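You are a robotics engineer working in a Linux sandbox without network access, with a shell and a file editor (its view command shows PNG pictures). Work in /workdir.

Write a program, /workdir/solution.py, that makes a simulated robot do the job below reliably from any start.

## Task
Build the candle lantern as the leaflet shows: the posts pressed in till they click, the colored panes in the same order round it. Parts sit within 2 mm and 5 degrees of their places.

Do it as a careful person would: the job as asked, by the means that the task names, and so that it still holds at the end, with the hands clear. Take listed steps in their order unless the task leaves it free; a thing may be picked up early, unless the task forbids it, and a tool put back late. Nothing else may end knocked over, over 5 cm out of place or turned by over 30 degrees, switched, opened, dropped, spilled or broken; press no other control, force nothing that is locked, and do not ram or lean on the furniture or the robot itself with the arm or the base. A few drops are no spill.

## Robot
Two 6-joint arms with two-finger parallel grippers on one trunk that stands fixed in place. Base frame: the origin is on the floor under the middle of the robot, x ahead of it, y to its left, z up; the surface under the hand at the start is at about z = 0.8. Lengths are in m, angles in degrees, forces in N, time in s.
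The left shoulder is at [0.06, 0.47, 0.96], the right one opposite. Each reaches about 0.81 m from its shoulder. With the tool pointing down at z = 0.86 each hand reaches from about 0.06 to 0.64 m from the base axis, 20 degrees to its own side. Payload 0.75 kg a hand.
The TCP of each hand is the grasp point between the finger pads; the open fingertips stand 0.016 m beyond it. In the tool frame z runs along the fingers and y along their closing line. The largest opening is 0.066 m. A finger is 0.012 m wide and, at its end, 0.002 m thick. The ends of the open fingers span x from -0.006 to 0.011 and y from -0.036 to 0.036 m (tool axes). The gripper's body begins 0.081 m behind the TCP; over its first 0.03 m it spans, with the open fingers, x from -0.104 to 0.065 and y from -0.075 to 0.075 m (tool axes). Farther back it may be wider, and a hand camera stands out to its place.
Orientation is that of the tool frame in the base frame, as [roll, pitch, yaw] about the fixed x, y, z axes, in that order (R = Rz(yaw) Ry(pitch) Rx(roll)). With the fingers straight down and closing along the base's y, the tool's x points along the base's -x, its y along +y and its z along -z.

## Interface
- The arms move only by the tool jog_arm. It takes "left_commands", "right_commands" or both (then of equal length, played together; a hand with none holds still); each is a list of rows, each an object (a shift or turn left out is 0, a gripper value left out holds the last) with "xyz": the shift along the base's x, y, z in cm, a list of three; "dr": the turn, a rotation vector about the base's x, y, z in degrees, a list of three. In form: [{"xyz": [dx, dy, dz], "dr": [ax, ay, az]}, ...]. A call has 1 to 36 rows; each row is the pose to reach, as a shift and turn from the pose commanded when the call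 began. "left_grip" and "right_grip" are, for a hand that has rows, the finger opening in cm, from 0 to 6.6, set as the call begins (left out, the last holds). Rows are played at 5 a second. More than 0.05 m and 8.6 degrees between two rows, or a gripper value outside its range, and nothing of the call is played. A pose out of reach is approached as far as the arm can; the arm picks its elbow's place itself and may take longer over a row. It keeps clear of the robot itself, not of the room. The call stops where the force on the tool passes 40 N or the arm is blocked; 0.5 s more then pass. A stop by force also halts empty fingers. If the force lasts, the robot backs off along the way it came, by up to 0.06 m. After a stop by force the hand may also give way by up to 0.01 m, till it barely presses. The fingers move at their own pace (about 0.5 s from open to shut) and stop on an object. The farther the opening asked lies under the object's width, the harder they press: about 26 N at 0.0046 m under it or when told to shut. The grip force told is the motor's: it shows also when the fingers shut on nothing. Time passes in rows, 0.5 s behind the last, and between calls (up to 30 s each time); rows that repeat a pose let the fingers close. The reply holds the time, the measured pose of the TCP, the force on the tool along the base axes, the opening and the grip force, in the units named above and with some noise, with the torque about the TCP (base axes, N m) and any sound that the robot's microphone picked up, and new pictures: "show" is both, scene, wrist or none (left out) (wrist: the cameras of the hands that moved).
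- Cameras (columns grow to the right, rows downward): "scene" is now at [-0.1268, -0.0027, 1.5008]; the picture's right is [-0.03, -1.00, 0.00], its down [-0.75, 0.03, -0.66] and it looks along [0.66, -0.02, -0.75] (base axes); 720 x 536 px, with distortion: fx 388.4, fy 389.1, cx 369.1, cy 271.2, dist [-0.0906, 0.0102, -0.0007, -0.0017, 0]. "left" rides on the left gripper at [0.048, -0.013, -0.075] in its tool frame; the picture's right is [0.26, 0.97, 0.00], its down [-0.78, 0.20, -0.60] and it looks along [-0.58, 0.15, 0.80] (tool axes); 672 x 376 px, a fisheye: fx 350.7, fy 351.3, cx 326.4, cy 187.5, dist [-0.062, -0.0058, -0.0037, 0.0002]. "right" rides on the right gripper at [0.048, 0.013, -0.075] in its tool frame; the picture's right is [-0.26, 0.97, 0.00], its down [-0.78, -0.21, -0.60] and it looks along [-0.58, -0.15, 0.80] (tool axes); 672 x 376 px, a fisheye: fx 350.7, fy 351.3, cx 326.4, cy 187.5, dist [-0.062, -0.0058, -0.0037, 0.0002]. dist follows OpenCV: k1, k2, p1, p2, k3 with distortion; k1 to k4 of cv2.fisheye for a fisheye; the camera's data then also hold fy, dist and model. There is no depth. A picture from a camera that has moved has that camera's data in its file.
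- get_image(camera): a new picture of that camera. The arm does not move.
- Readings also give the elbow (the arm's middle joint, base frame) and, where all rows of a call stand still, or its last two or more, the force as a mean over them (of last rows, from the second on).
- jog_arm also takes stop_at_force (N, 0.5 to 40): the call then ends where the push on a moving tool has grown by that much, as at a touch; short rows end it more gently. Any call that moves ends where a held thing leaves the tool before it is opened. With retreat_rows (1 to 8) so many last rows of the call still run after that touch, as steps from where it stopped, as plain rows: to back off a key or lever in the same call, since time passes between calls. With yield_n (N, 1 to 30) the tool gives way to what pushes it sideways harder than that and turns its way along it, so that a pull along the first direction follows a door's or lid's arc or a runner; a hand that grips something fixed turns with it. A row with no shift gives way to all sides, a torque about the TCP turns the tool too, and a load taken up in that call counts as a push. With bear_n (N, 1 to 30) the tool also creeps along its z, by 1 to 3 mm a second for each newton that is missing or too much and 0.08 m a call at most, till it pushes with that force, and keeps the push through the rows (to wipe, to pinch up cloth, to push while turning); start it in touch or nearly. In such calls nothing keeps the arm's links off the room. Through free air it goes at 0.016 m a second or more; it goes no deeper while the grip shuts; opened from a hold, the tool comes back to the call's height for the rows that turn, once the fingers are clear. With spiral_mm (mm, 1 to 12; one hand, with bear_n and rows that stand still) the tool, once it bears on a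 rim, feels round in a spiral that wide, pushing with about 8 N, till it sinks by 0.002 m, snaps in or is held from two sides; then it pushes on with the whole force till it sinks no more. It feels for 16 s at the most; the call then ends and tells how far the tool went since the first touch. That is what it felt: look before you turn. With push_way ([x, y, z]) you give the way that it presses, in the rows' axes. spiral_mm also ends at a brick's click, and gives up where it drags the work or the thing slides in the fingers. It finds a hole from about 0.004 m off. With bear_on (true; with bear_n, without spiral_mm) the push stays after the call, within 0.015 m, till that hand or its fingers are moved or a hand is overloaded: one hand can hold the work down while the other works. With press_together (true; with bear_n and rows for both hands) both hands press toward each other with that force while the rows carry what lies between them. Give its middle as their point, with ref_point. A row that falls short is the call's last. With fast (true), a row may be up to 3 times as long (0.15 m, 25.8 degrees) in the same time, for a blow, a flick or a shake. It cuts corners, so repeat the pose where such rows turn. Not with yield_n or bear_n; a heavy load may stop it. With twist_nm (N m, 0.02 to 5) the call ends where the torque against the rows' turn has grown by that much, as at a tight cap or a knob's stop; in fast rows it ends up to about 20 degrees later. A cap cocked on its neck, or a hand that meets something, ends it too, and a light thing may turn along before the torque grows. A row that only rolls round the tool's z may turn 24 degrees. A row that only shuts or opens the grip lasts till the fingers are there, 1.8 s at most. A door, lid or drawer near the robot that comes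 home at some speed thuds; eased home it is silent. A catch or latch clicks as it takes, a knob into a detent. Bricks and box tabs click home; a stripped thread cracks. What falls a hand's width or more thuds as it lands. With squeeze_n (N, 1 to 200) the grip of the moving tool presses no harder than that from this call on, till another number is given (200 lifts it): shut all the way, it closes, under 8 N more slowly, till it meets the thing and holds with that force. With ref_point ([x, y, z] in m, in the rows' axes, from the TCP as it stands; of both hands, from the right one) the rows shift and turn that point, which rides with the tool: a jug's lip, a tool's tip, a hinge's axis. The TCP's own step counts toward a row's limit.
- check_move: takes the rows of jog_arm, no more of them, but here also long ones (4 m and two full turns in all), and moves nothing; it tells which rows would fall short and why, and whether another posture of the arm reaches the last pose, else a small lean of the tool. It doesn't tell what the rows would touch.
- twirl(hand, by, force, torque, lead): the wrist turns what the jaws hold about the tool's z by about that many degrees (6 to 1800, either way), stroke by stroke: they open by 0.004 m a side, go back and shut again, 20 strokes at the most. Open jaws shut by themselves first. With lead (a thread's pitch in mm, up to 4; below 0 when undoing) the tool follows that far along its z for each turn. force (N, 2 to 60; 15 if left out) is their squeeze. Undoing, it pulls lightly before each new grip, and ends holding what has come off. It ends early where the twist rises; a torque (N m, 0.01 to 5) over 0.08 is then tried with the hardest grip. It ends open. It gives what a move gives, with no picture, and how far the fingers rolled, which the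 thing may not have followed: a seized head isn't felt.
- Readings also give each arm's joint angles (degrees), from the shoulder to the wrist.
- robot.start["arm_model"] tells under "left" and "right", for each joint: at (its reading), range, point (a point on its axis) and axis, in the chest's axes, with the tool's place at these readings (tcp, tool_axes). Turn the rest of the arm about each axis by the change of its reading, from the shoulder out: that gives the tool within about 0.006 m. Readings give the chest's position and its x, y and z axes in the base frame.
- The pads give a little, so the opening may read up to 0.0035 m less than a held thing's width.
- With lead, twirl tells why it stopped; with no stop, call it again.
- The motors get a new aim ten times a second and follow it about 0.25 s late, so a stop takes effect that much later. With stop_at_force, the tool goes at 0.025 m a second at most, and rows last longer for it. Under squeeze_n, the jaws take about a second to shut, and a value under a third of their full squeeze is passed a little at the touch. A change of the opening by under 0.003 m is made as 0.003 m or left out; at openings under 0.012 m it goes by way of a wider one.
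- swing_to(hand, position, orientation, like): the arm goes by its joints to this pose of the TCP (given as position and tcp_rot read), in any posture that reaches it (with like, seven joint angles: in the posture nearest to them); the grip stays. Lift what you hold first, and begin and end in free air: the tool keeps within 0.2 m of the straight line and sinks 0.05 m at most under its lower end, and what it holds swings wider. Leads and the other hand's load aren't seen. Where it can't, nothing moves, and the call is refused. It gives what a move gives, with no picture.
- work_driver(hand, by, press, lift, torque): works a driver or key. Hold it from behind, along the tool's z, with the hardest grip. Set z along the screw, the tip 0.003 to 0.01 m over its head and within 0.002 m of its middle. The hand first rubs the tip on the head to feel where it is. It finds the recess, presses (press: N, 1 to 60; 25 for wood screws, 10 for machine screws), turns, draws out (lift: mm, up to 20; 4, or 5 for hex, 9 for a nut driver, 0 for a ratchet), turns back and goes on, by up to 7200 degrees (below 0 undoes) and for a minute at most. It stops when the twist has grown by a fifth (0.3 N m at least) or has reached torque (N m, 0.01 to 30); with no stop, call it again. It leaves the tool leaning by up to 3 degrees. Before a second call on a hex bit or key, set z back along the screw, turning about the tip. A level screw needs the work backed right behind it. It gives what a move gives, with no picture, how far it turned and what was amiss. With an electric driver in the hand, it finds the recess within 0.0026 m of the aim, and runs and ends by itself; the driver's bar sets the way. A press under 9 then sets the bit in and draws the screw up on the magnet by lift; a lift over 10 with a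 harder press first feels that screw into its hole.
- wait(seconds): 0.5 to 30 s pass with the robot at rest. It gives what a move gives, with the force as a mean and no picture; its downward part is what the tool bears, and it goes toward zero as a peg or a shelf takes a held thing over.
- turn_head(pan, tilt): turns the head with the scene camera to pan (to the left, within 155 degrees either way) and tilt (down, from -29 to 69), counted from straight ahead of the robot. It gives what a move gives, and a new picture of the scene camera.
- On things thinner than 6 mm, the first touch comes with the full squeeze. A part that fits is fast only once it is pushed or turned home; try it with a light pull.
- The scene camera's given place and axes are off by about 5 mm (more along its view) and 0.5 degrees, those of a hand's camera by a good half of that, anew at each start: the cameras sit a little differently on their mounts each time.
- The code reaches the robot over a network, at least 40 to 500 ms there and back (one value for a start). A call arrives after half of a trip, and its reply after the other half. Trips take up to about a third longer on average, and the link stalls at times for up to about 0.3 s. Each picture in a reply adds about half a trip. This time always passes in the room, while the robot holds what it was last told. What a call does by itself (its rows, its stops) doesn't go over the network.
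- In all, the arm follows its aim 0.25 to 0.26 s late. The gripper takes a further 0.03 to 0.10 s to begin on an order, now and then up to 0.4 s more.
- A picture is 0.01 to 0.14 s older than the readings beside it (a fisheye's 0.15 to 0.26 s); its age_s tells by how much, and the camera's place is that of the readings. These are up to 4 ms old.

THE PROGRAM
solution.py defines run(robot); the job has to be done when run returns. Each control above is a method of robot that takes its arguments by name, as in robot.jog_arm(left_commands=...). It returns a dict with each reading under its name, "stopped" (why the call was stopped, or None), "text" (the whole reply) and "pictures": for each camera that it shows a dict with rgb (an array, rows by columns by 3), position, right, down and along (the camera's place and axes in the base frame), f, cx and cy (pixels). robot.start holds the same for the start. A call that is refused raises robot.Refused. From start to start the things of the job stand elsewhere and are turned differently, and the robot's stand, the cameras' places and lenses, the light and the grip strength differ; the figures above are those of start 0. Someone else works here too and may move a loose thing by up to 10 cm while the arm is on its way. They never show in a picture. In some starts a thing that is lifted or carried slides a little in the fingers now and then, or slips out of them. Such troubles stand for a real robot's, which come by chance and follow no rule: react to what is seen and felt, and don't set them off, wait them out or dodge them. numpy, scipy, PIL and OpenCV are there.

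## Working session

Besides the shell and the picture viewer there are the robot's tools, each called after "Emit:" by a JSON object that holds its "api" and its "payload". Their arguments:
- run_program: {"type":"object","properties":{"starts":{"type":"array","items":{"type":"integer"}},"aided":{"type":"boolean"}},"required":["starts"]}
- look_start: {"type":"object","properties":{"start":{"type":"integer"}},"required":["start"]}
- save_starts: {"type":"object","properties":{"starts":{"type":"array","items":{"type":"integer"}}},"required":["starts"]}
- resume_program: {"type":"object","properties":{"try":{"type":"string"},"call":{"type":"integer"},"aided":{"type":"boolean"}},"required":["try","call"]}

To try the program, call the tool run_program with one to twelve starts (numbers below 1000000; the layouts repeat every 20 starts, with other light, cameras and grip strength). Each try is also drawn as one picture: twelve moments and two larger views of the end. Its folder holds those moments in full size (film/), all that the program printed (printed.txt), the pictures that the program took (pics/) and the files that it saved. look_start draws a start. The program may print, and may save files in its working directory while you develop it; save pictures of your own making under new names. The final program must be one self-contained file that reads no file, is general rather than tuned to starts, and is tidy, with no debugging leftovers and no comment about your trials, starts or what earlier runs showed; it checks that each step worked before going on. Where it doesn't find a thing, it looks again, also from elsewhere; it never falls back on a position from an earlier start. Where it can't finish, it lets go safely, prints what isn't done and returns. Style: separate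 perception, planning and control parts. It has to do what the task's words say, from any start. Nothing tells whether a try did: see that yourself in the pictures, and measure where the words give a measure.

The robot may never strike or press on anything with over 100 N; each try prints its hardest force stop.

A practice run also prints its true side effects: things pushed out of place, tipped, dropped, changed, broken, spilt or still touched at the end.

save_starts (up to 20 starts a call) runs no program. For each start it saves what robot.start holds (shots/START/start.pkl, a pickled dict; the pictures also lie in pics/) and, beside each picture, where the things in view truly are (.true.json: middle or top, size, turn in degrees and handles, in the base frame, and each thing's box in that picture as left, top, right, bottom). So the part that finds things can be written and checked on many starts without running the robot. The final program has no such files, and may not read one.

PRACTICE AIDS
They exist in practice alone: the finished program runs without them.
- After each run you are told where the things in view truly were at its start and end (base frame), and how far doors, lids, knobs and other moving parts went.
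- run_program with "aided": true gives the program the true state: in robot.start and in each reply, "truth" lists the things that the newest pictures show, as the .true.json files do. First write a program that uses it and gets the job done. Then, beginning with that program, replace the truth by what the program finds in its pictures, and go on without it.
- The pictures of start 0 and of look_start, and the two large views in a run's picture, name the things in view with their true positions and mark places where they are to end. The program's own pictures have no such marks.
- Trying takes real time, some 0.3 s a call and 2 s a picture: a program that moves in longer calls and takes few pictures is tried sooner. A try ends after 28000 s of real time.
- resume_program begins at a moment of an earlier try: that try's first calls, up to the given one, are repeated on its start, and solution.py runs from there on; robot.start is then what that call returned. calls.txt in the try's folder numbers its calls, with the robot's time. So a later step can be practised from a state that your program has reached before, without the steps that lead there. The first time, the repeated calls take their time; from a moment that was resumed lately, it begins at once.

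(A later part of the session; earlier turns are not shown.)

Emit:
{"api": "run_program", "payload": {"starts": [0,2,11], "aided": true}}

```text
start 0: the program ran to its end; ended at 116 s after 47 calls; force stops 0; side effects: none; picture: runs/008_start0/film.png
truly, at the start (base frame, m): lantern plinth middle [0.378, 0.016, 0.809], turned 165.0 degrees; votive candle middle [0.39, 0.34, 0.832], turned 149.0 degrees; blue pane middle [0.342, -0.324, 0.857], turned -91.0 degrees; pink pane middle [0.442, -0.325, 0.857], turned -91.0 degrees; yellow pane middle [0.292, -0.323, 0.857], turned -91.0 degrees; green pane middle [0.392, -0.325, 0.857], turned -91.0 degrees; lantern top middle [0.332, -0.189, 0.836], turned -172.0 degrees; grooved post middle [0.44, 0.415, 0.87], turned -92.0 degrees; grooved post middle [0.438, 0.345, 0.87], turned -92.0 degrees; grooved post middle [0.436, 0.275, 0.87], turned -92.0 degrees; grooved post middle [0.434, 0.205, 0.87], turned -92.0 degrees; post board middle [0.382, 0.311, 0.81], turned -92.0 degrees; self-inking stamp middle [0.55, 0.17, 0.835], turned -90.0 degrees; pane board middle [0.368, -0.259, 0.81], turned -91.0 degrees; open ink pad middle [0.555, 0.06, 0.807], turned -90.0 degrees; rubber stamp middle [0.55, 0.25, 0.834], turned -90.0 degrees
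truly, at the end (base frame, m): lantern plinth middle [0.378, 0.016, 0.809], turned 165.0 degrees; votive candle middle [0.39, 0.34, 0.832], turned 149.0 degrees; blue pane middle [0.342, -0.324, 0.857], turned -91.0 degrees; pink pane middle [0.442, -0.325, 0.857], turned -91.0 degrees; yellow pane middle [0.292, -0.323, 0.857], turned -91.0 degrees; green pane middle [0.392, -0.325, 0.857], turned -91.0 degrees; lantern top middle [0.332, -0.189, 0.836], turned -172.0 degrees; grooved post middle [0.44, 0.415, 0.87], turned -92.0 degrees; grooved post middle [0.438, 0.345, 0.87], turned -92.0 degrees; grooved post middle [0.436, 0.275, 0.87], turned -92.0 degrees; grooved post middle [0.434, 0.205, 0.87], turned -92.0 degrees; gift tag middle [0.58, 0.565, 0.8], turned -84.0 degrees; card blank middle [0.57, 0.705, 0.8], turned -94.0 degrees; gift tag middle [0.57, 0.485, 0.8], turned -95.0 degrees; post board middle [0.382, 0.311, 0.81], turned -92.0 degrees; paper creaser middle [0.574, 0.415, 0.803], turned -86.0 degrees
2] F [-5.4, -7.5, -0.5] M [-0.05, 0.06, -0.09] w 0.0661 0.1 q [58.2, 38.5, 0.0, 62.4, 1.0, 80.0, 1.2] None
 t 72.3 [0.3129, -0.0612, 0.886] [179.3, 18.6, -123.4] F [4.5, 5.2, -1.2] M [-0.08, 0.05, 0.01] w 0.0661 0.1 q [58.2, 19.4, 0.0, 100.1, 0.2, 41.9, 1.3] None
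 t 74.8 [0.3245, 0.0125, 0.9003] [-179.7, 0.0, -168.0] F [-4.9, -9.7, -1.8] M [0.05, -0.03, 0.05] w 0.0661 0.0 q [61.3, 44.6, 0.0, 51.5, -0.1, 84.1, 49.3] None
 t 76.7 [0.273, 0.0071, 0.8731] [-178.7, 24.6, -167.4] F [2.9, 8.4, -1.1] M [-0.06, 0.05, -0.01] w 0.0661 0.1 q [74.2, 32.2, 0.0, 83.0, -26.7, 56.8, 75.1] None
 t 80.4 [0.3704, -0.0509, 0.9183] [178.1, -0.2, -78.0] F [-4.2, -6.4, -0.2] M [-0.04, -0.03, -0.06] w 0.0661 0.1 q [53.1, 37.6, 0.0, 60.7, 1.1, 83.3, -49.1] None
 t 82.3 [0.3812, -0.0911, 0.8737] [177.3, 24.5, -79.1] F [5.1, 5.2, -2.5] M [-0.07, -0.01, 0.0] w 0.0661 0.0 q [40.9, 28.0, 0.0, 90.1, 27.8, 55.0, -75.5] None
 t 84.8 [0.2594, -0.1215, 0.9132] [179.4, 29.4, -123.3] F [3.9, 3.9, -1.4] M [-0.11, 0.05, -0.01] w 0.0661 0.0 q [60.9, -0.2, 0.0, 125.4, -3.3, 25.5, 6.6] None
 t 88.3 [0.3938, -0.0199, 0.8758] [177.7, 0.5, -43.2] F [-7.5, -9.3, -0.2] M [0.03, -0.04, -0.04] w 0.0661 0.1 q [53.2, 50.6, 0.0, 44.9, 0.7, 86.7, -83.7] None
 t 93.4 [0.3481, 0.0355, 0.8735] [-179.5, 0.6, 156.7] F [3.1, 6.1, 1.9] M [-0.07, 0.05, 0.07] w 0.0661 0.1 q [60.5, 56.6, 0.0, 33.9, -0.6, 90.0, 83.8] None
 t 96.7 [0.3331, -0.0139, 0.9329] [179.4, -11.3, -123.5] F [5.4, 12.5, 0.6] M [0.0, -0.07, -0.06] w 0.0661 0.0 q [58.7, 51.7, 0.0, 32.7, 1.0, 107.0, 2.4] None
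 t 98.2 [0.3345, -0.0203, 0.8914] [179.2, -1.4, -123.0] F [5.2, 9.8, -0.3] M [-0.14, 0.01, -0.06] w 0.0661 0.0 q [58.2, 39.8, 0.0, 61.9, 0.9, 79.7, 1.1] None
 t 103.9 [0.3587, -0.1983, 1.0175] [-179.7, 19.4, -179.5] F [2.6, 4.9, 1.2] M [0.03, 0.07, -0.06] w 0.0661 0.1 q [49.5, 0.6, 0.0, 99.6, -15.9, 67.8, 53.5] None
 t 105.6 [0.3593, -0.199, 1.0165] [-179.5, 19.6, -179.3] F [3.3, 5.5, 1.7] M [-0.03, 0.06, -0.01] w 0.045 0.0 q [49.5, 0.5, 0.0, 99.9, -16.2, 67.5, 53.5] None
 t 107.3 [0.3591, -0.1985, 1.0165] [-179.8, 19.5, -179.3] F [2.3, 3.9, -0.1] M [-0.05, 0.01, -0.07] w 0.0301 0.0 q [49.4, 0.5, 0.0, 100.0, -15.9, 67.3, 53.3] None
 t 109.0 [0.3587, -0.1995, 1.0166] [-179.6, 19.4, -179.3] F [0.8, 1.7, -0.9] M [0.03, -0.03, 0.04] w 0.0149 0.0 q [49.4, 0.5, 0.0, 100.0, -15.9, 67.7, 53.3] None
 t 110.5 [0.3594, -0.2002, 1.017] [-179.4, 19.6, -179.2] F [2.6, 3.3, 0.0] M [-0.04, 0.06, 0.02] w 0.0 20.3 q [49.4, 0.5, 0.0, 100.0, -16.2, 67.7, 53.3] None

start 2: the program ran to its end; ended at 120 s after 47 calls; force stops 0; side effects: none; picture: runs/008_start2/film.png
truly, at the start (base frame, m): lantern plinth middle [0.344, 0.0, 0.809], turned -109.0 degrees; votive candle middle [0.478, 0.086, 0.829], turned -142.0 degrees; blue pane middle [0.338, -0.388, 0.857], turned -95.0 degrees; pink pane middle [0.437, -0.396, 0.857], turned -95.0 degrees; yellow pane middle [0.288, -0.384, 0.857], turned -95.0 degrees; green pane middle [0.387, -0.392, 0.857], turned -95.0 degrees; lantern top middle [0.374, -0.243, 0.836], turned -95.0 degrees; grooved post middle [0.435, 0.365, 0.87], turned -90.0 degrees; grooved post middle [0.435, 0.295, 0.87], turned -90.0 degrees; grooved post middle [0.435, 0.225, 0.87], turned -90.0 degrees; grooved post middle [0.435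, 0.155, 0.87], turned -90.0 degrees; self-inking stamp middle [0.55, 0.12, 0.835], turned -90.0 degrees; open ink pad middle [0.555, 0.01, 0.807], turned -90.0 degrees; post board middle [0.38, 0.26, 0.81], turned -90.0 degrees; pane board middle [0.368, -0.325, 0.81], turned -95.0 degrees; rubber stamp middle [0.55, 0.2, 0.834], turned -90.0 degrees
truly, at the end (base frame, m): lantern plinth middle [0.344, 0.0, 0.809], turned -109.0 degrees; votive candle middle [0.478, 0.086, 0.829], turned -142.0 degrees; blue pane middle [0.338, -0.388, 0.857], turned -95.0 degrees; pink pane middle [0.437, -0.396, 0.857], turned -95.0 degrees; yellow pane middle [0.288, -0.384, 0.857], turned -95.0 degrees; green pane middle [0.387, -0.392, 0.857], turned -95.0 degrees; lantern top middle [0.374, -0.243, 0.836], turned -95.0 degrees; grooved post middle [0.435, 0.365, 0.87], turned -90.0 degrees; grooved post middle [0.435, 0.295, 0.87], turned -90.0 degrees; grooved post middle [0.435, 0.225, 0.87], turned -90.0 degrees; grooved post middle [0.435, 0.155, 0.87], turned -90.0 degrees; pane board middle [0.368, -0.325, 0.81], turned -95.0 degrees; card blank middle [0.57, 0.655, 0.8], turned -94.0 degrees; gift tag middle [0.58, 0.515, 0.8], turned -84.0 degrees; gift tag middle [0.57, 0.435, 0.8], turned -95.0 degrees; post board middle [0.38, 0.26, 0.81], turned -90.0 degrees
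, -121.3] F [-3.2, -5.8, -0.5] M [-0.04, 0.03, -0.06] w 0.0661 0.1 q [60.5, 31.2, 0.0, 74.7, 0.9, 74.7, 1.5] None
 t 75.3 [0.2793, -0.078, 0.8872] [179.2, 18.9, -121.2] F [2.0, 4.4, -1.6] M [-0.05, 0.02, 0.03] w 0.0661 0.1 q [60.7, 14.1, 0.0, 108.2, 0.3, 38.8, 1.5] None
 t 77.9 [0.2903, -0.0057, 0.902] [-179.8, -0.1, -166.3] F [-3.5, -7.8, -1.2] M [0.04, -0.04, 0.07] w 0.0661 0.0 q [63.6, 36.4, 0.0, 65.9, 0.0, 77.9, 49.8] None
 t 79.8 [0.2397, -0.0129, 0.874] [-178.6, 24.5, -165.2] F [1.8, 6.5, -1.0] M [-0.08, 0.05, 0.03] w 0.0661 0.0 q [77.4, 26.9, 0.0, 92.0, -28.0, 54.0, 78.2] None
 t 83.6 [0.3405, -0.0667, 0.918] [178.1, -0.3, -76.3] F [-3.9, -4.6, -1.7] M [0.04, -0.06, -0.03] w 0.0661 0.0 q [54.8, 30.9, 0.0, 72.5, 1.0, 78.3, -49.1] None
 t 85.6 [0.3512, -0.1076, 0.8767] [177.0, 24.4, -77.1] F [5.2, 4.1, -1.5] M [-0.06, 0.11, -0.02] w 0.0661 0.1 q [41.7, 22.8, 0.0, 98.3, 28.8, 53.1, -78.4] None
 t 88.2 [0.2302, -0.1418, 0.9112] [179.1, 29.2, -121.2] F [3.4, 3.9, 0.3] M [-0.08, 0.03, 0.01] w 0.0661 0.1 q [63.2, -5.4, 0.0, 131.9, -3.0, 24.3, 6.6] None
 t 91.7 [0.3617, -0.035, 0.8754] [177.8, 0.4, -41.1] F [-4.6, -5.1, -0.3] M [0.05, -0.06, -0.05] w 0.0661 0.0 q [55.0, 42.0, 0.0, 61.2, 0.6, 79.0, -84.1] None
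 t 96.9 [0.3126, 0.0171, 0.8749] [-179.3, 0.5, 158.9] F [-4.5, -8.9, -0.6] M [0.11, 0.03, 0.08] w 0.0661 0.2 q [62.8, 45.4, 0.0, 54.8, -0.5, 80.4, 83.9] None
 t 100.3 [0.3014, -0.0341, 0.9344] [179.2, -12.1, -121.1] F [-0.6, 0.0, -2.9] M [0.03, -0.1, -0.04] w 0.0661 0.1 q [60.6, 40.6, 0.0, 53.1, 1.1, 98.4, 1.7] None
 t 101.9 [0.3028, -0.0381, 0.8931] [179.1, -1.3, -121.0] F [4.0, 7.4, -0.4] M [-0.06, 0.07, -0.05] w 0.0661 0.1 q [60.3, 32.9, 0.0, 74.0, 1.0, 74.5, 1.0] None
 t 107.8 [0.3636, -0.2012, 1.0191] [-179.7, 19.5, -179.8] F [3.3, 4.3, 1.9] M [-0.01, 0.1, -0.05] w 0.0661 0.0 q [48.7, 0.8, 0.0, 99.2, -15.9, 67.9, 53.0] None
 t 109.5 [0.3641, -0.2017, 1.0193] [-179.5, 19.7, -179.7] F [3.8, 3.8, 0.3] M [-0.06, 0.13, 0.04] w 0.0451 0.0 q [48.7, 0.7, 0.0, 99.3, -16.1, 67.8, 53.0] None
 t 111.3 [0.3632, -0.2009, 1.0196] [180.0, 19.6, -179.9] F [2.0, 3.9, 0.6] M [-0.08, 0.01, -0.05] w 0.0301 0.0 q [48.7, 0.6, 0.0, 99.3, -15.8, 67.7, 53.0] None
 t 113.0 [0.363, -0.201, 1.0195] [180.0, 19.6, -179.9] F [2.1, 3.4, 0.5] M [0.0, -0.05, -0.04] w 0.015 0.0 q [48.7, 0.6, 0.0, 99.3, -15.7, 67.7, 53.0] None
 t 114.8 [0.3629, -0.2012, 1.0195] [-180.0, 19.5, -179.9] F [2.4, 1.3, 0.3] M [0.02, -0.07, -0.01] w 0.0 20.9 q [48.7, 0.6, 0.0, 99.4, -15.7, 67.7, 53.0] None

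start 11: the program ran to its end; ended at 109 s after 45 calls; force stops 0; side effects: none; picture: runs/008_start11/film.png
truly, at the start (base frame, m): lantern plinth middle [0.355, -0.042, 0.809], turned -101.0 degrees; votive candle middle [0.314, 0.208, 0.832], turned 125.0 degrees; blue pane middle [0.353, -0.391, 0.857], turned -93.0 degrees; pink pane middle [0.452, -0.397, 0.857], turned -93.0 degrees; yellow pane middle [0.303, -0.388, 0.857], turned -93.0 degrees; green pane middle [0.403, -0.394, 0.857], turned -93.0 degrees; lantern top middle [0.306, -0.25, 0.836], turned 93.0 degrees; grooved post middle [0.435, 0.326, 0.87], turned -90.0 degrees; grooved post middle [0.435, 0.256, 0.87], turned -90.0 degrees; grooved post middle [0.435, 0.186, 0.87], turned -90.0 degrees; grooved post middle [0.434, 0.116, 0.87], turned -90.0 degrees; self-inking stamp middle [0.55, 0.12, 0.835], turned -90.0 degrees; post board middle [0.38, 0.222, 0.81], turned -90.0 degrees; pane board middle [0.381, -0.328, 0.81], turned -93.0 degrees; open ink pad middle [0.555, 0.01, 0.807], turned -90.0 degrees; rubber stamp middle [0.55, 0.2, 0.834], turned -90.0 degrees
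truly, at the end (base frame, m): lantern plinth middle [0.355, -0.042, 0.809], turned -101.0 degrees; votive candle middle [0.314, 0.208, 0.832], turned 125.0 degrees; blue pane middle [0.353, -0.391, 0.857], turned -93.0 degrees; pink pane middle [0.452, -0.397, 0.857], turned -93.0 degrees; yellow pane middle [0.303, -0.388, 0.857], turned -93.0 degrees; green pane middle [0.403, -0.394, 0.857], turned -93.0 degrees; lantern top middle [0.306, -0.25, 0.836], turned 93.0 degrees; grooved post middle [0.435, 0.326, 0.87], turned -90.0 degrees; grooved post middle [0.435, 0.256, 0.87], turned -90.0 degrees; grooved post middle [0.435, 0.186, 0.87], turned -90.0 degrees; grooved post middle [0.434, 0.116, 0.87], turned -90.0 degrees; pane board middle [0.381, -0.328, 0.81], turned -93.0 degrees; card blank middle [0.57, 0.655, 0.8], turned -94.0 degrees; gift tag middle [0.58, 0.515, 0.8], turned -84.0 degrees; gift tag middle [0.57, 0.435, 0.8], turned -95.0 degrees
8, -124.6] F [-4.6, -4.9, 0.0] M [-0.07, 0.03, -0.07] w 0.0661 0.0 q [57.1, 25.7, 0.0, 84.4, 0.6, 70.7, 1.4] None
 t 65.9 [0.2874, -0.1165, 0.8878] [179.4, 18.7, -124.7] F [4.4, 4.4, -0.6] M [-0.03, 0.07, 0.06] w 0.0661 0.0 q [57.2, 9.5, 0.0, 114.8, 0.0, 37.0, 1.8] None
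 t 68.3 [0.3014, -0.0444, 0.901] [-179.6, 0.0, -169.4] F [-3.0, -6.6, -0.6] M [0.01, -0.1, 0.07] w 0.0661 0.1 q [60.5, 30.5, 0.0, 76.5, -0.2, 73.4, 49.9] None
 t 70.2 [0.2508, -0.0489, 0.8749] [-178.7, 24.7, -168.8] F [3.1, 6.6, -1.2] M [-0.03, 0.06, 0.02] w 0.0661 0.0 q [75.2, 22.2, 0.0, 99.7, -29.3, 51.8, 81.3] None
 t 73.9 [0.3475, -0.1081, 0.9193] [178.3, 0.2, -79.7] F [-4.5, -4.5, -1.0] M [0.02, -0.08, -0.08] w 0.0661 0.0 q [51.0, 24.8, 0.0, 82.4, 1.2, 74.1, -49.6] None
 t 75.7 [0.356, -0.1477, 0.8773] [177.4, 24.6, -80.4] F [4.5, 4.1, -2.1] M [-0.07, 0.04, 0.0] w 0.0661 0.0 q [37.2, 18.4, 0.0, 105.5, 30.1, 50.8, -81.3] None
 t 78.2 [0.2326, -0.1766, 0.9122] [179.3, 29.5, -124.4] F [4.4, 3.4, -1.7] M [-0.09, 0.04, 0.05] w 0.0661 0.1 q [60.5, -10.8, 0.0, 137.6, -4.2, 23.8, 8.1] None
 t 81.6 [0.3697, -0.0774, 0.8757] [177.9, 0.6, -44.5] F [-4.7, -5.1, 0.6] M [0.03, -0.04, -0.07] w 0.0661 0.1 q [51.4, 35.4, 0.0, 73.1, 0.8, 73.6, -84.3] None
 t 86.7 [0.3257, -0.024, 0.8747] [-179.1, 0.7, 155.7] F [-4.1, -7.3, -0.3] M [0.05, -0.07, 0.09] w 0.0661 0.2 q [59.5, 38.6, 0.0, 67.5, -0.7, 74.8, 84.0] None
 t 90.0 [0.3088, -0.0736, 0.9343] [179.5, -12.0, -124.7] F [0.0, 0.1, -4.0] M [-0.01, -0.05, -0.09] w 0.0661 0.1 q [57.5, 33.0, 0.0, 66.4, 0.9, 92.5, 2.2] None
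 t 91.4 [0.3112, -0.0787, 0.8935] [179.3, -1.4, -124.6] F [4.0, 5.5, -1.1] M [-0.04, 0.07, -0.07] w 0.0661 0.2 q [57.0, 27.1, 0.0, 83.8, 0.8, 70.5, 1.2] None
 t 96.9 [0.3594, -0.1977, 1.015] [-179.6, 19.4, -179.9] F [3.7, 4.9, 0.5] M [-0.03, 0.08, -0.1] w 0.0661 0.1 q [49.5, 0.9, 0.0, 99.7, -16.1, 67.5, 54.1] None
 t 98.5 [0.3601, -0.1981, 1.0148] [-179.6, 19.7, -179.7] F [3.9, 4.4, 0.0] M [-0.01, 0.07, -0.13] w 0.0448 0.1 q [49.5, 0.9, 0.0, 99.9, -16.3, 67.3, 54.0] None
 t 100.2 [0.3598, -0.1986, 1.0147] [-179.4, 19.6, -179.7] F [2.6, 3.8, 0.4] M [0.05, -0.03, 0.01] w 0.03 0.0 q [49.5, 0.9, 0.0, 99.9, -16.3, 67.4, 54.0] None
 t 101.8 [0.3591, -0.1994, 1.0147] [-179.2, 19.5, -179.7] F [1.8, 2.4, -0.9] M [0.03, -0.03, 0.0] w 0.0148 0.0 q [49.5, 0.8, 0.0, 99.9, -16.3, 67.7, 54.0] None
 t 103.5 [0.3601, -0.1987, 1.0146] [-179.5, 19.7, -179.6] F [3.3, 3.7, 0.6] M [-0.07, 0.08, 0.05] w 0.0 25.8 q [49.5, 0.8, 0.0, 100.0, -16.4, 67.2, 54.0] None
```

```bash
cd /workdir; ls runs; grep -c skip runs/0{08,09,10}*/printed.txt; ls runs/008*/pics/*.png | xargs -n1 basename | tr '\n' ' '
```

```text
002_start0
003_start0
004_start0
005_start0
006_start0
007_start0
008_start0
008_start11
008_start2
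runs/008_start0/printed.txt:0
runs/008_start11/printed.txt:2
runs/008_start2/printed.txt:0
000_left.png 000_right.png 000_scene.png 004_scene.png 006_left.png 008_left.png 009_left.png 010_left.png 012_left.png 013_left.png 015_left.png 016_left.png 017_left.png 019_left.png 021_left.png 022_left.png 026_left.png 028_left.png 029_left.png 030_left.png 032_left.png 037_right.png 039_right.png 040_right.png 041_right.png 043_right.png 044_right.png 046_right.png 047_right.png 048_right.png 050_right.png 052_right.png 053_right.png 057_right.png 058_right.png 059_right.png 061_right.png 062_right.png 000_left.png 000_right.png 000_scene.png 004_scene.png 006_left.png 008_left.png 009_left.png 010_left.png 012_left.png 013_left.png 015_left.png 016_left.png 017_left.png 019_left.png 023_left.png 025_left.png 026_left.png 027_left.png 029_left.png 034_right.png 036_right.png 037_right.png 038_right.png 040_right.png 041_right.png 043_right.png 044_right.png 045_right.png 047_right.png 049_right.png 050_right.png 054_right.png 055_right.png 056_right.png 058_right.png 059_right.png 000_left.png 000_right.png 000_scene.png 004_scene.png 006_left.png 008_left.png 009_left.png 010_left.png 012_left.png 013_left.png 015_left.png 016_left.png 017_left.png 019_left.png 021_left.png 022_left.png 026_left.png 028_left.png 029_left.png 030_left.png 032_left.png 037_right.png 038_right.png 039_right.png 041_right.png 042_right.png 043_right.png 045_right.png 046_right.png 047_right.png 049_right.png 051_right.png 052_right.png 056_right.png 057_right.png 058_right.png 060_right.png 061_right.png grep: runs/009*/printed.txt: No such file or directory
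grep: runs/010*/printed.txt: No such file or directory
```

```bash
cd /workdir; ls dev runs; wc -l dev/*.py
```

```text
dev:
an2.py
crop.py
e1.py
e2.py
e3.py
e4.py
e5.py
e6.py
explib.py
ja.py
kin0.py
kin1.py
m1.py
m2.py
m3.py
mont.py
plot.py
v0.py

runs:
002_start0
003_start0
004_start0
005_start0
006_start0
007_start0
008_start0
008_start11
008_start2
   16 dev/an2.py
   12 dev/crop.py
   23 dev/e1.py
   19 dev/e2.py
   24 dev/e3.py
   32 dev/e4.py
   15 dev/e5.py
   34 dev/e6.py
   32 dev/explib.py
   13 dev/ja.py
   26 dev/kin0.py
   14 dev/kin1.py
   21 dev/m1.py
   29 dev/m2.py
   27 dev/m3.py
   16 dev/mont.py
   24 dev/plot.py
   88 dev/v0.py
  465 total
```

```bash
cd /workdir; cat dev/explib.py dev/kin1.py dev/ja.py dev/e6.py dev/v0.py
```

```text
import numpy as np, pickle, time
from scipy.spatial.transform import Rotation as Rot
DOWN = np.array([[-1.,0,0],[0,1,0],[0,0,-1]])
def Rz(a): return Rot.from_euler('z',a,degrees=True).as_matrix()
def Ry(a): return Rot.from_euler('y',a,degrees=True).as_matrix()
def Rx(a): return Rot.from_euler('x',a,degrees=True).as_matrix()
def rpy(r): return Rot.from_euler('xyz',r,degrees=True).as_matrix()
class Ex:
    def __init__(s, robot):
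        s.r=robot; s.last=robot.start; s.log=[('start',{},robot.start)]
    def pose(s,h): return np.array(s.last[h+'_position']), rpy(s.last[h+'_tcp_rot'])
    def call(s,name,**kw):
        out=getattr(s.r,name)(**kw)
        s.log.append((name,kw,out))
        if 'left_position' in out: s.last=out
        return out
    def rel(s,h,d,rv=(0,0,0),step=0.03,astep=8,hold=0,**kw):
        d=np.array(d,float); rv=np.array(rv,float)
        n=int(max(1,np.ceil(np.linalg.norm(d)/step),np.ceil(np.linalg.norm(rv)/astep)))
        rows=[{'xyz':list(d*100*(i+1)/n),'dr':list(rv*(i+1)/n)} for i in range(n)]
        rows+=[rows[-1]]*hold
        if 'grip' in kw: kw[h+'_grip']=kw.pop('grip')
        return s.call('jog_arm',**{h+'_commands':rows},**kw)
    def go(s,h,p,R=None,**kw):
        p0,R0=s.pose(h)
        rv=(0,0,0) if R is None else Rot.from_matrix(R@R0.T).as_rotvec(degrees=True)
        return s.rel(h,np.array(p)-p0,rv,**kw)
    def show(s,h,tag=''):
        o=s.last
        print(tag,'t',o['time_s'],o[h+'_position'],o[h+'_tcp_rot'],'F',o[h+'_contact_force'],'M',o[h+'_moment'],'w',o[h+'_width'],o[h+'_grasp_force'],'q',o[h+'_joint angles'],o['stopped'])
    def save(s,name='log.pkl'):
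        pickle.dump(s.log,open(name,'wb'))
import numpy as np
def ry(a): c,s=np.cos(a),np.sin(a); return np.array([[c,0,s],[0,1,0],[-s,0,c]])
def rzr(a): c,s=np.cos(a),np.sin(a); return np.array([[c,-s,0],[s,c,0],[0,0,1]])
class AK:
    def __init__(k,h): k.s=-1 if h=='left' else 1; k.S=np.array([0.06,-0.47*k.s,0.96])
    def fk(k,q):
        A=rzr(k.s*q[0]); B=A@ry(q[1]+q[2]); R=B@rzr(k.s*q[3])@ry(q[4])@rzr(k.s*q[5])
        return k.S+A@ry(q[1])@[.06,0,.3]+B@[0,0,.3]+0.2*R[:,2],R
    def ik(k,p,R,q=None):
        w=p-0.2*R[:,2]-k.S; az=np.arctan2(w[1],w[0]); d=np.linalg.norm(w); a=np.hypot(.06,.3); o=np.arctan2(.06,.3)
        e=np.arccos(np.clip((d*d-a*a-.09)/(2*a*.3),-1,1))
        q1=np.arctan2(np.hypot(w[0],w[1]),w[2])-np.arctan2(.3*np.sin(e),a+.3*np.cos(e))-o; q2=e+o
        M=(rzr(az)@ry(q1+q2)).T@R
        return np.array([k.s*az,q1,q2,k.s*np.arctan2(M[1,2],M[0,2]),np.arccos(M[2,2]),k.s*np.arctan2(M[2,1],-M[2,0])])
class JA:
    def __init__(s,e,h):
        s.e=e;s.h=h;s.K=Kin(e.r.start['arm_model'][h]); s.p,s.R=e.pose(h)
    def q(s):
        p,R=s.e.pose(s.h); return s.K.ik(p,R,np.radians(np.array(s.e.last[s.h+'_joint angles'])[IDX]))
    def play(s,poses,**kw):
        rows=[{'xyz':list((p-s.p)*100),'dr':list(Rot.from_matrix(R@s.R.T).as_rotvec(degrees=True))} for p,R in poses]
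        if 'grip' in kw: kw[s.h+'_grip']=kw.pop('grip')
        o=s.e.call('jog_arm',**{s.h+'_commands':rows},**kw); s.p,s.R=poses[-1]; return o
    def playq(s,qs,**kw): return s.play([s.K.fk(q) for q in qs],**kw)
    def line(s,p,R,step=0.03,**kw):
        rv=Rot.from_matrix(R@s.R.T).as_rotvec(); n=int(max(1,np.ceil(np.linalg.norm(p-s.p)/step),np.ceil(np.linalg.norm(rv)/0.14)))
        return s.play([(s.p+(p-s.p)*(i+1)/n,Rot.from_rotvec(rv*(i+1)/n).as_matrix()@s.R) for i in range(n)],**kw)
def jmove(A,p,R,**kw):
    K=AK(A.h); q0=K.ik(A.p,A.R); q1=K.ik(np.array(p),R)
    assert q1[2]>np.radians(25), (p,np.degrees(q1))
    n=2
    while True:
        ps=[K.fk(q0+(q1-q0)*i/n) for i in range(n+1)]
        if all(np.linalg.norm(a[0]-b[0])<0.04 and Rot.from_matrix(a[1]@b[1].T).magnitude()<0.14 for a,b in zip(ps,ps[1:])): break
        n+=1
    return A.play(ps[1:]+[ps[-1]]*2,**kw)
def run(robot):
    e=Ex(robot); P=np.array
    C=P([t['centre'] for t in robot.start['truth'] if t['name']=='lantern plinth'][0])
    try:
        A={h:JA(e,h) for h in('left','right')}
        for h,s in(('left',1),('right',-1)): jmove(A[h],[0.30,0.6*s,1.08],Rz(0)@DOWN)
        e.call('get_image',camera='scene')
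        for h,s in(('left',1),('right',-1)):
            a=A[h]; az=np.degrees(np.arctan2(C[1]-0.47*s,C[0]-0.06))
            jmove(a,[0.3,0.12*s,1.03],DOWN)
            first=True
            for dyaw,t,rng in ((0,0,0.26),(0,0,0.2),(0,20,0.22),(-45,0,0.2),(-45,25,0.22),(45,0,0.22),(45,25,0.22),(0,30,0.3),(80,0,0.17),(-80,0,0.17),(0,-10,0.24),(0,0,0.2)):
                R=Rz(az+dyaw)@Ry(-t)@DOWN
                cam=P([0.048,-0.013*s,-0.075]); al=P([-0.5,0.13*s,0.85])
                p=C-rng*(R@al)-R@cam
                try: jmove(a,p,R,show='wrist'); e.show(h)
                except AssertionError as x: print('skip',x)
            jmove(a,[0.3,0.12*s,1.03],DOWN)
            jmove(a,[0.36,0.62*s if h=='left' else -0.2,0.92 if h=='left' else 1.02],DOWN if h=='left' else Ry(-20)@DOWN)
            for w in (6.6,4.5,3.0,1.5,0):
                a.play([(a.p,a.R)]*4,grip=w,show='wrist'); e.show(h)
            a.play([(a.p,a.R)],grip=6.6)
            jmove(a,[0.30,0.6*s,1.08],DOWN)
    finally:
        e.save()
import numpy as np, cv2, json, pickle
from scipy.spatial.transform import Rotation as Rot
from scipy.optimize import least_squares
def pose(R=np.eye(3),p=(0,0,0)):
    T=np.eye(4); T[:3,:3]=R; T[:3,3]=p; return T
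def app(T,P): return np.asarray(P)@T[:3,:3].T+T[:3,3]
def inv(T): return pose(T[:3,:3].T,-T[:3,:3].T@T[:3,3])
def rot(v): return Rot.from_rotvec(v).as_matrix()
def rz(a): return rot([0,0,np.radians(a)])
def tw(x): return pose(rot(x[3:6]),x[:3])
class View:
    def __init__(s,p):
        s.rgb=p['rgb']; s.f=np.array([p['f'],p['fy']]); s.c=np.array([p['cx'],p['cy']]); s.k=np.array(p['dist']); s.fish=p['model']=='fisheye'
        s.T=pose(Rot.from_matrix(np.array([p['right'],p['down'],p['along']]).T).as_matrix(),p['position'])
        s.img=s.rgb.astype(np.float32)
    def proj(s,P):
        P=np.asarray(P,float); x,y,z=P[...,0],P[...,1],P[...,2]
        if s.fish:
            r=np.hypot(x,y)+1e-12; t=np.minimum(np.arctan2(r,z),1.35); t2=t*t; k=s.k
            d=t*(1+t2*(k[0]+t2*(k[1]+t2*(k[2]+t2*k[3]))))/r
            return np.stack([x*d,y*d],-1)*s.f+s.c
        x=x/z;y=y/z;r2=x*x+y*y;k=s.k;d=1+r2*(k[0]+r2*(k[1]+r2*k[4]))
        return np.stack([x*d+2*k[2]*x*y+k[3]*(r2+2*x*x),y*d+k[2]*(r2+2*y*y)+2*k[3]*x*y],-1)*s.f+s.c
    def ray(s,uv):
        uv=np.asarray(uv,float).reshape(-1,1,2); K=np.array([[s.f[0],0,s.c[0]],[0,s.f[1],s.c[1]],[0,0,1]])
        n=(cv2.fisheye.undistortPoints(uv,K,s.k) if s.fish else cv2.undistortPoints(uv,K,s.k)).reshape(-1,2)
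        d=np.c_[n,np.ones(len(n))]; return d/np.linalg.norm(d,axis=1)[:,None]
    def sample(s,uv):
        uv=uv.astype(np.float32); return cv2.remap(s.img,uv[...,0],uv[...,1],cv2.INTER_CUBIC)
def load(path):
    p=json.load(open(path+'.json')); p['rgb']=cv2.imread(path+'.png')[:,:,::-1].copy(); return View(p)
def rectify(v,Tco,half,res,z=0,c=(0,0)):
    g=np.arange(-half,half+1e-9,res); X,Y=np.meshgrid(g+c[0],-g+c[1])
    return np.clip(v.sample(v.proj(app(Tco,np.stack([X,Y,X*0+z],-1)))),0,255).astype(np.uint8)
def draw(v,pts,scale=2,gamma=0.75):
    im=cv2.resize((255*(v.rgb[:,:,::-1]/255.)**gamma).astype(np.uint8),None,fx=scale,fy=scale,interpolation=cv2.INTER_CUBIC)
    for uv,col in pts:
        for u in np.asarray(uv).reshape(-1,2):
            if np.all(np.abs(u)<5000): cv2.circle(im,tuple(np.round(((u+0.5)*scale-0.5)*16).astype(int)),14,col,-1,cv2.LINE_AA,4)
    return im
def seg(a,b,step=0.002,m=0.0008):
    a=np.array(a,float);b=np.array(b,float);L=np.linalg.norm(b-a);t=(b-a)/L;n=max(2,int((L-2*m)/step)+1)
    return a+np.linspace(m,L-m,n)[:,None]*t,np.tile(t,(n,1))
def circ(c,r,n=60):
    a=np.linspace(0,2*np.pi,n,endpoint=False); return np.array(c)+r*np.c_[np.cos(a),np.sin(a),0*a],np.c_[-np.sin(a),np.cos(a),0*a]
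def sq(c,h,step=0.002,hy=None):
    hy=hy or h; k=[np.array(c)+[a*h,b*hy,0] for a,b in((1,1),(-1,1),(-1,-1),(1,-1))]; return [seg(k[i],k[(i+1)%4],step) for i in range(4)]
def cat(L): return np.vstack([l[0] for l in L]),np.vstack([l[1] for l in L])
def search(v,P,Tn,rng):
    uv=v.proj(P); t=v.proj(P+1e-4*Tn)-uv; t/=np.linalg.norm(t,axis=1)[:,None]+1e-12; n=np.c_[-t[:,1],t[:,0]]
    s=np.arange(-rng-1,rng+1.01,0.25)
    prof=sum(v.sample(uv[:,None]+s[None,:,None]*n[:,None]+o*t[:,None]) for o in(-1,0,1))/3
    g=np.linalg.norm(prof[:,4:]-prof[:,:-4],axis=2); s=s[2:-2]
    pk=(g>=np.roll(g,1,1))&(g>=np.roll(g,-1,1)); pk[:,[0,-1]]=False
    k=np.argmax(np.sqrt(g)*pk*np.exp(-0.5*(s/(rng*0.7))**2),1); i=np.arange(len(k)); k=np.clip(k,1,len(s)-2)
    a,b,c=g[i,k-1],g[i,k],g[i,k+1]; off=np.clip(0.5*(a-c)/(a-2*b+c-1e-9),-1,1)*0.25
    ok=(uv[:,0]>3)&(uv[:,0]<v.rgb.shape[1]-4)&(uv[:,1]>3)&(uv[:,1]<v.rgb.shape[0]-4)&pk[i,k]
    return uv+(s[k]+off)[:,None]*n,n,np.where(ok,np.clip(b/15,0,1),0)
def fit(v,model,x0,rngs=(12,8,5,3,2,2),prior=None):
    x=np.array(x0,float)
    for r in rngs:
        P,Tn,vis=model(x); m,n,w=search(v,P,Tn,r); w=w*vis
        def res(y):
            e=w*np.sum((v.proj(model(y)[0])-m)*n,1)
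            return e if prior is None else np.r_[e,(y-x0)/prior]
        o=least_squares(res,x,loss='cauchy',f_scale=max(0.3,r/6),x_scale=1e-3); x=o.x
    e=res(x)[:len(w)]
    return x,np.median(np.abs(e[w>0.9])),m[w>0.5]
def hidden(P,eye,boxes,eps=0.0002):
    D=eye-P; D=np.where(np.abs(D)<1e-9,1e-9,D); out=np.zeros(len(P),bool)
    for lo,hi in boxes:
        a=(np.array(lo)+eps-P)/D; b=(np.array(hi)-eps-P)/D
        t0=np.minimum(a,b).max(1); t1=np.maximum(a,b).min(1)
        out|=(t1>np.maximum(t0,0))&(t0<1)
    return out
def segn(a,b,n,m=0.12):
    a=np.array(a,float);b=np.array(b,float);t=(b-a)/np.linalg.norm(b-a)
    return a+np.linspace(m,1-m,n)[:,None]*(b-a),np.tile(t,(n,1))
def boxedges(lo,hi,nz,nxy,zs=(0,1)):
    L=[];B=np.array([lo,hi],float)
    for i in(0,1):
        for j in(0,1):
            L.append(segn([B[i,0],B[j,1],lo[2]],[B[i,0],B[j,1],hi[2]],nz,0.5/nz))
            if j in zs:
                L.append(segn([lo[0],B[i,1],B[j,2]],[hi[0],B[i,1],B[j,2]],nxy,0.2)); L.append(segn([B[i,0],lo[1],B[j,2]],[B[i,0],hi[1],B[j,2]],nxy,0.2))
    return L
def fmask(v):
    I=v.img; fm=((I.max(2)-I.min(2))<0.22*I.max(2))&(I.max(2)<60); fm=cv2.morphologyEx(fm.astype(np.uint8),cv2.MORPH_OPEN,np.ones((9,9))); return cv2.dilate(fm,np.ones((7,7)))
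```

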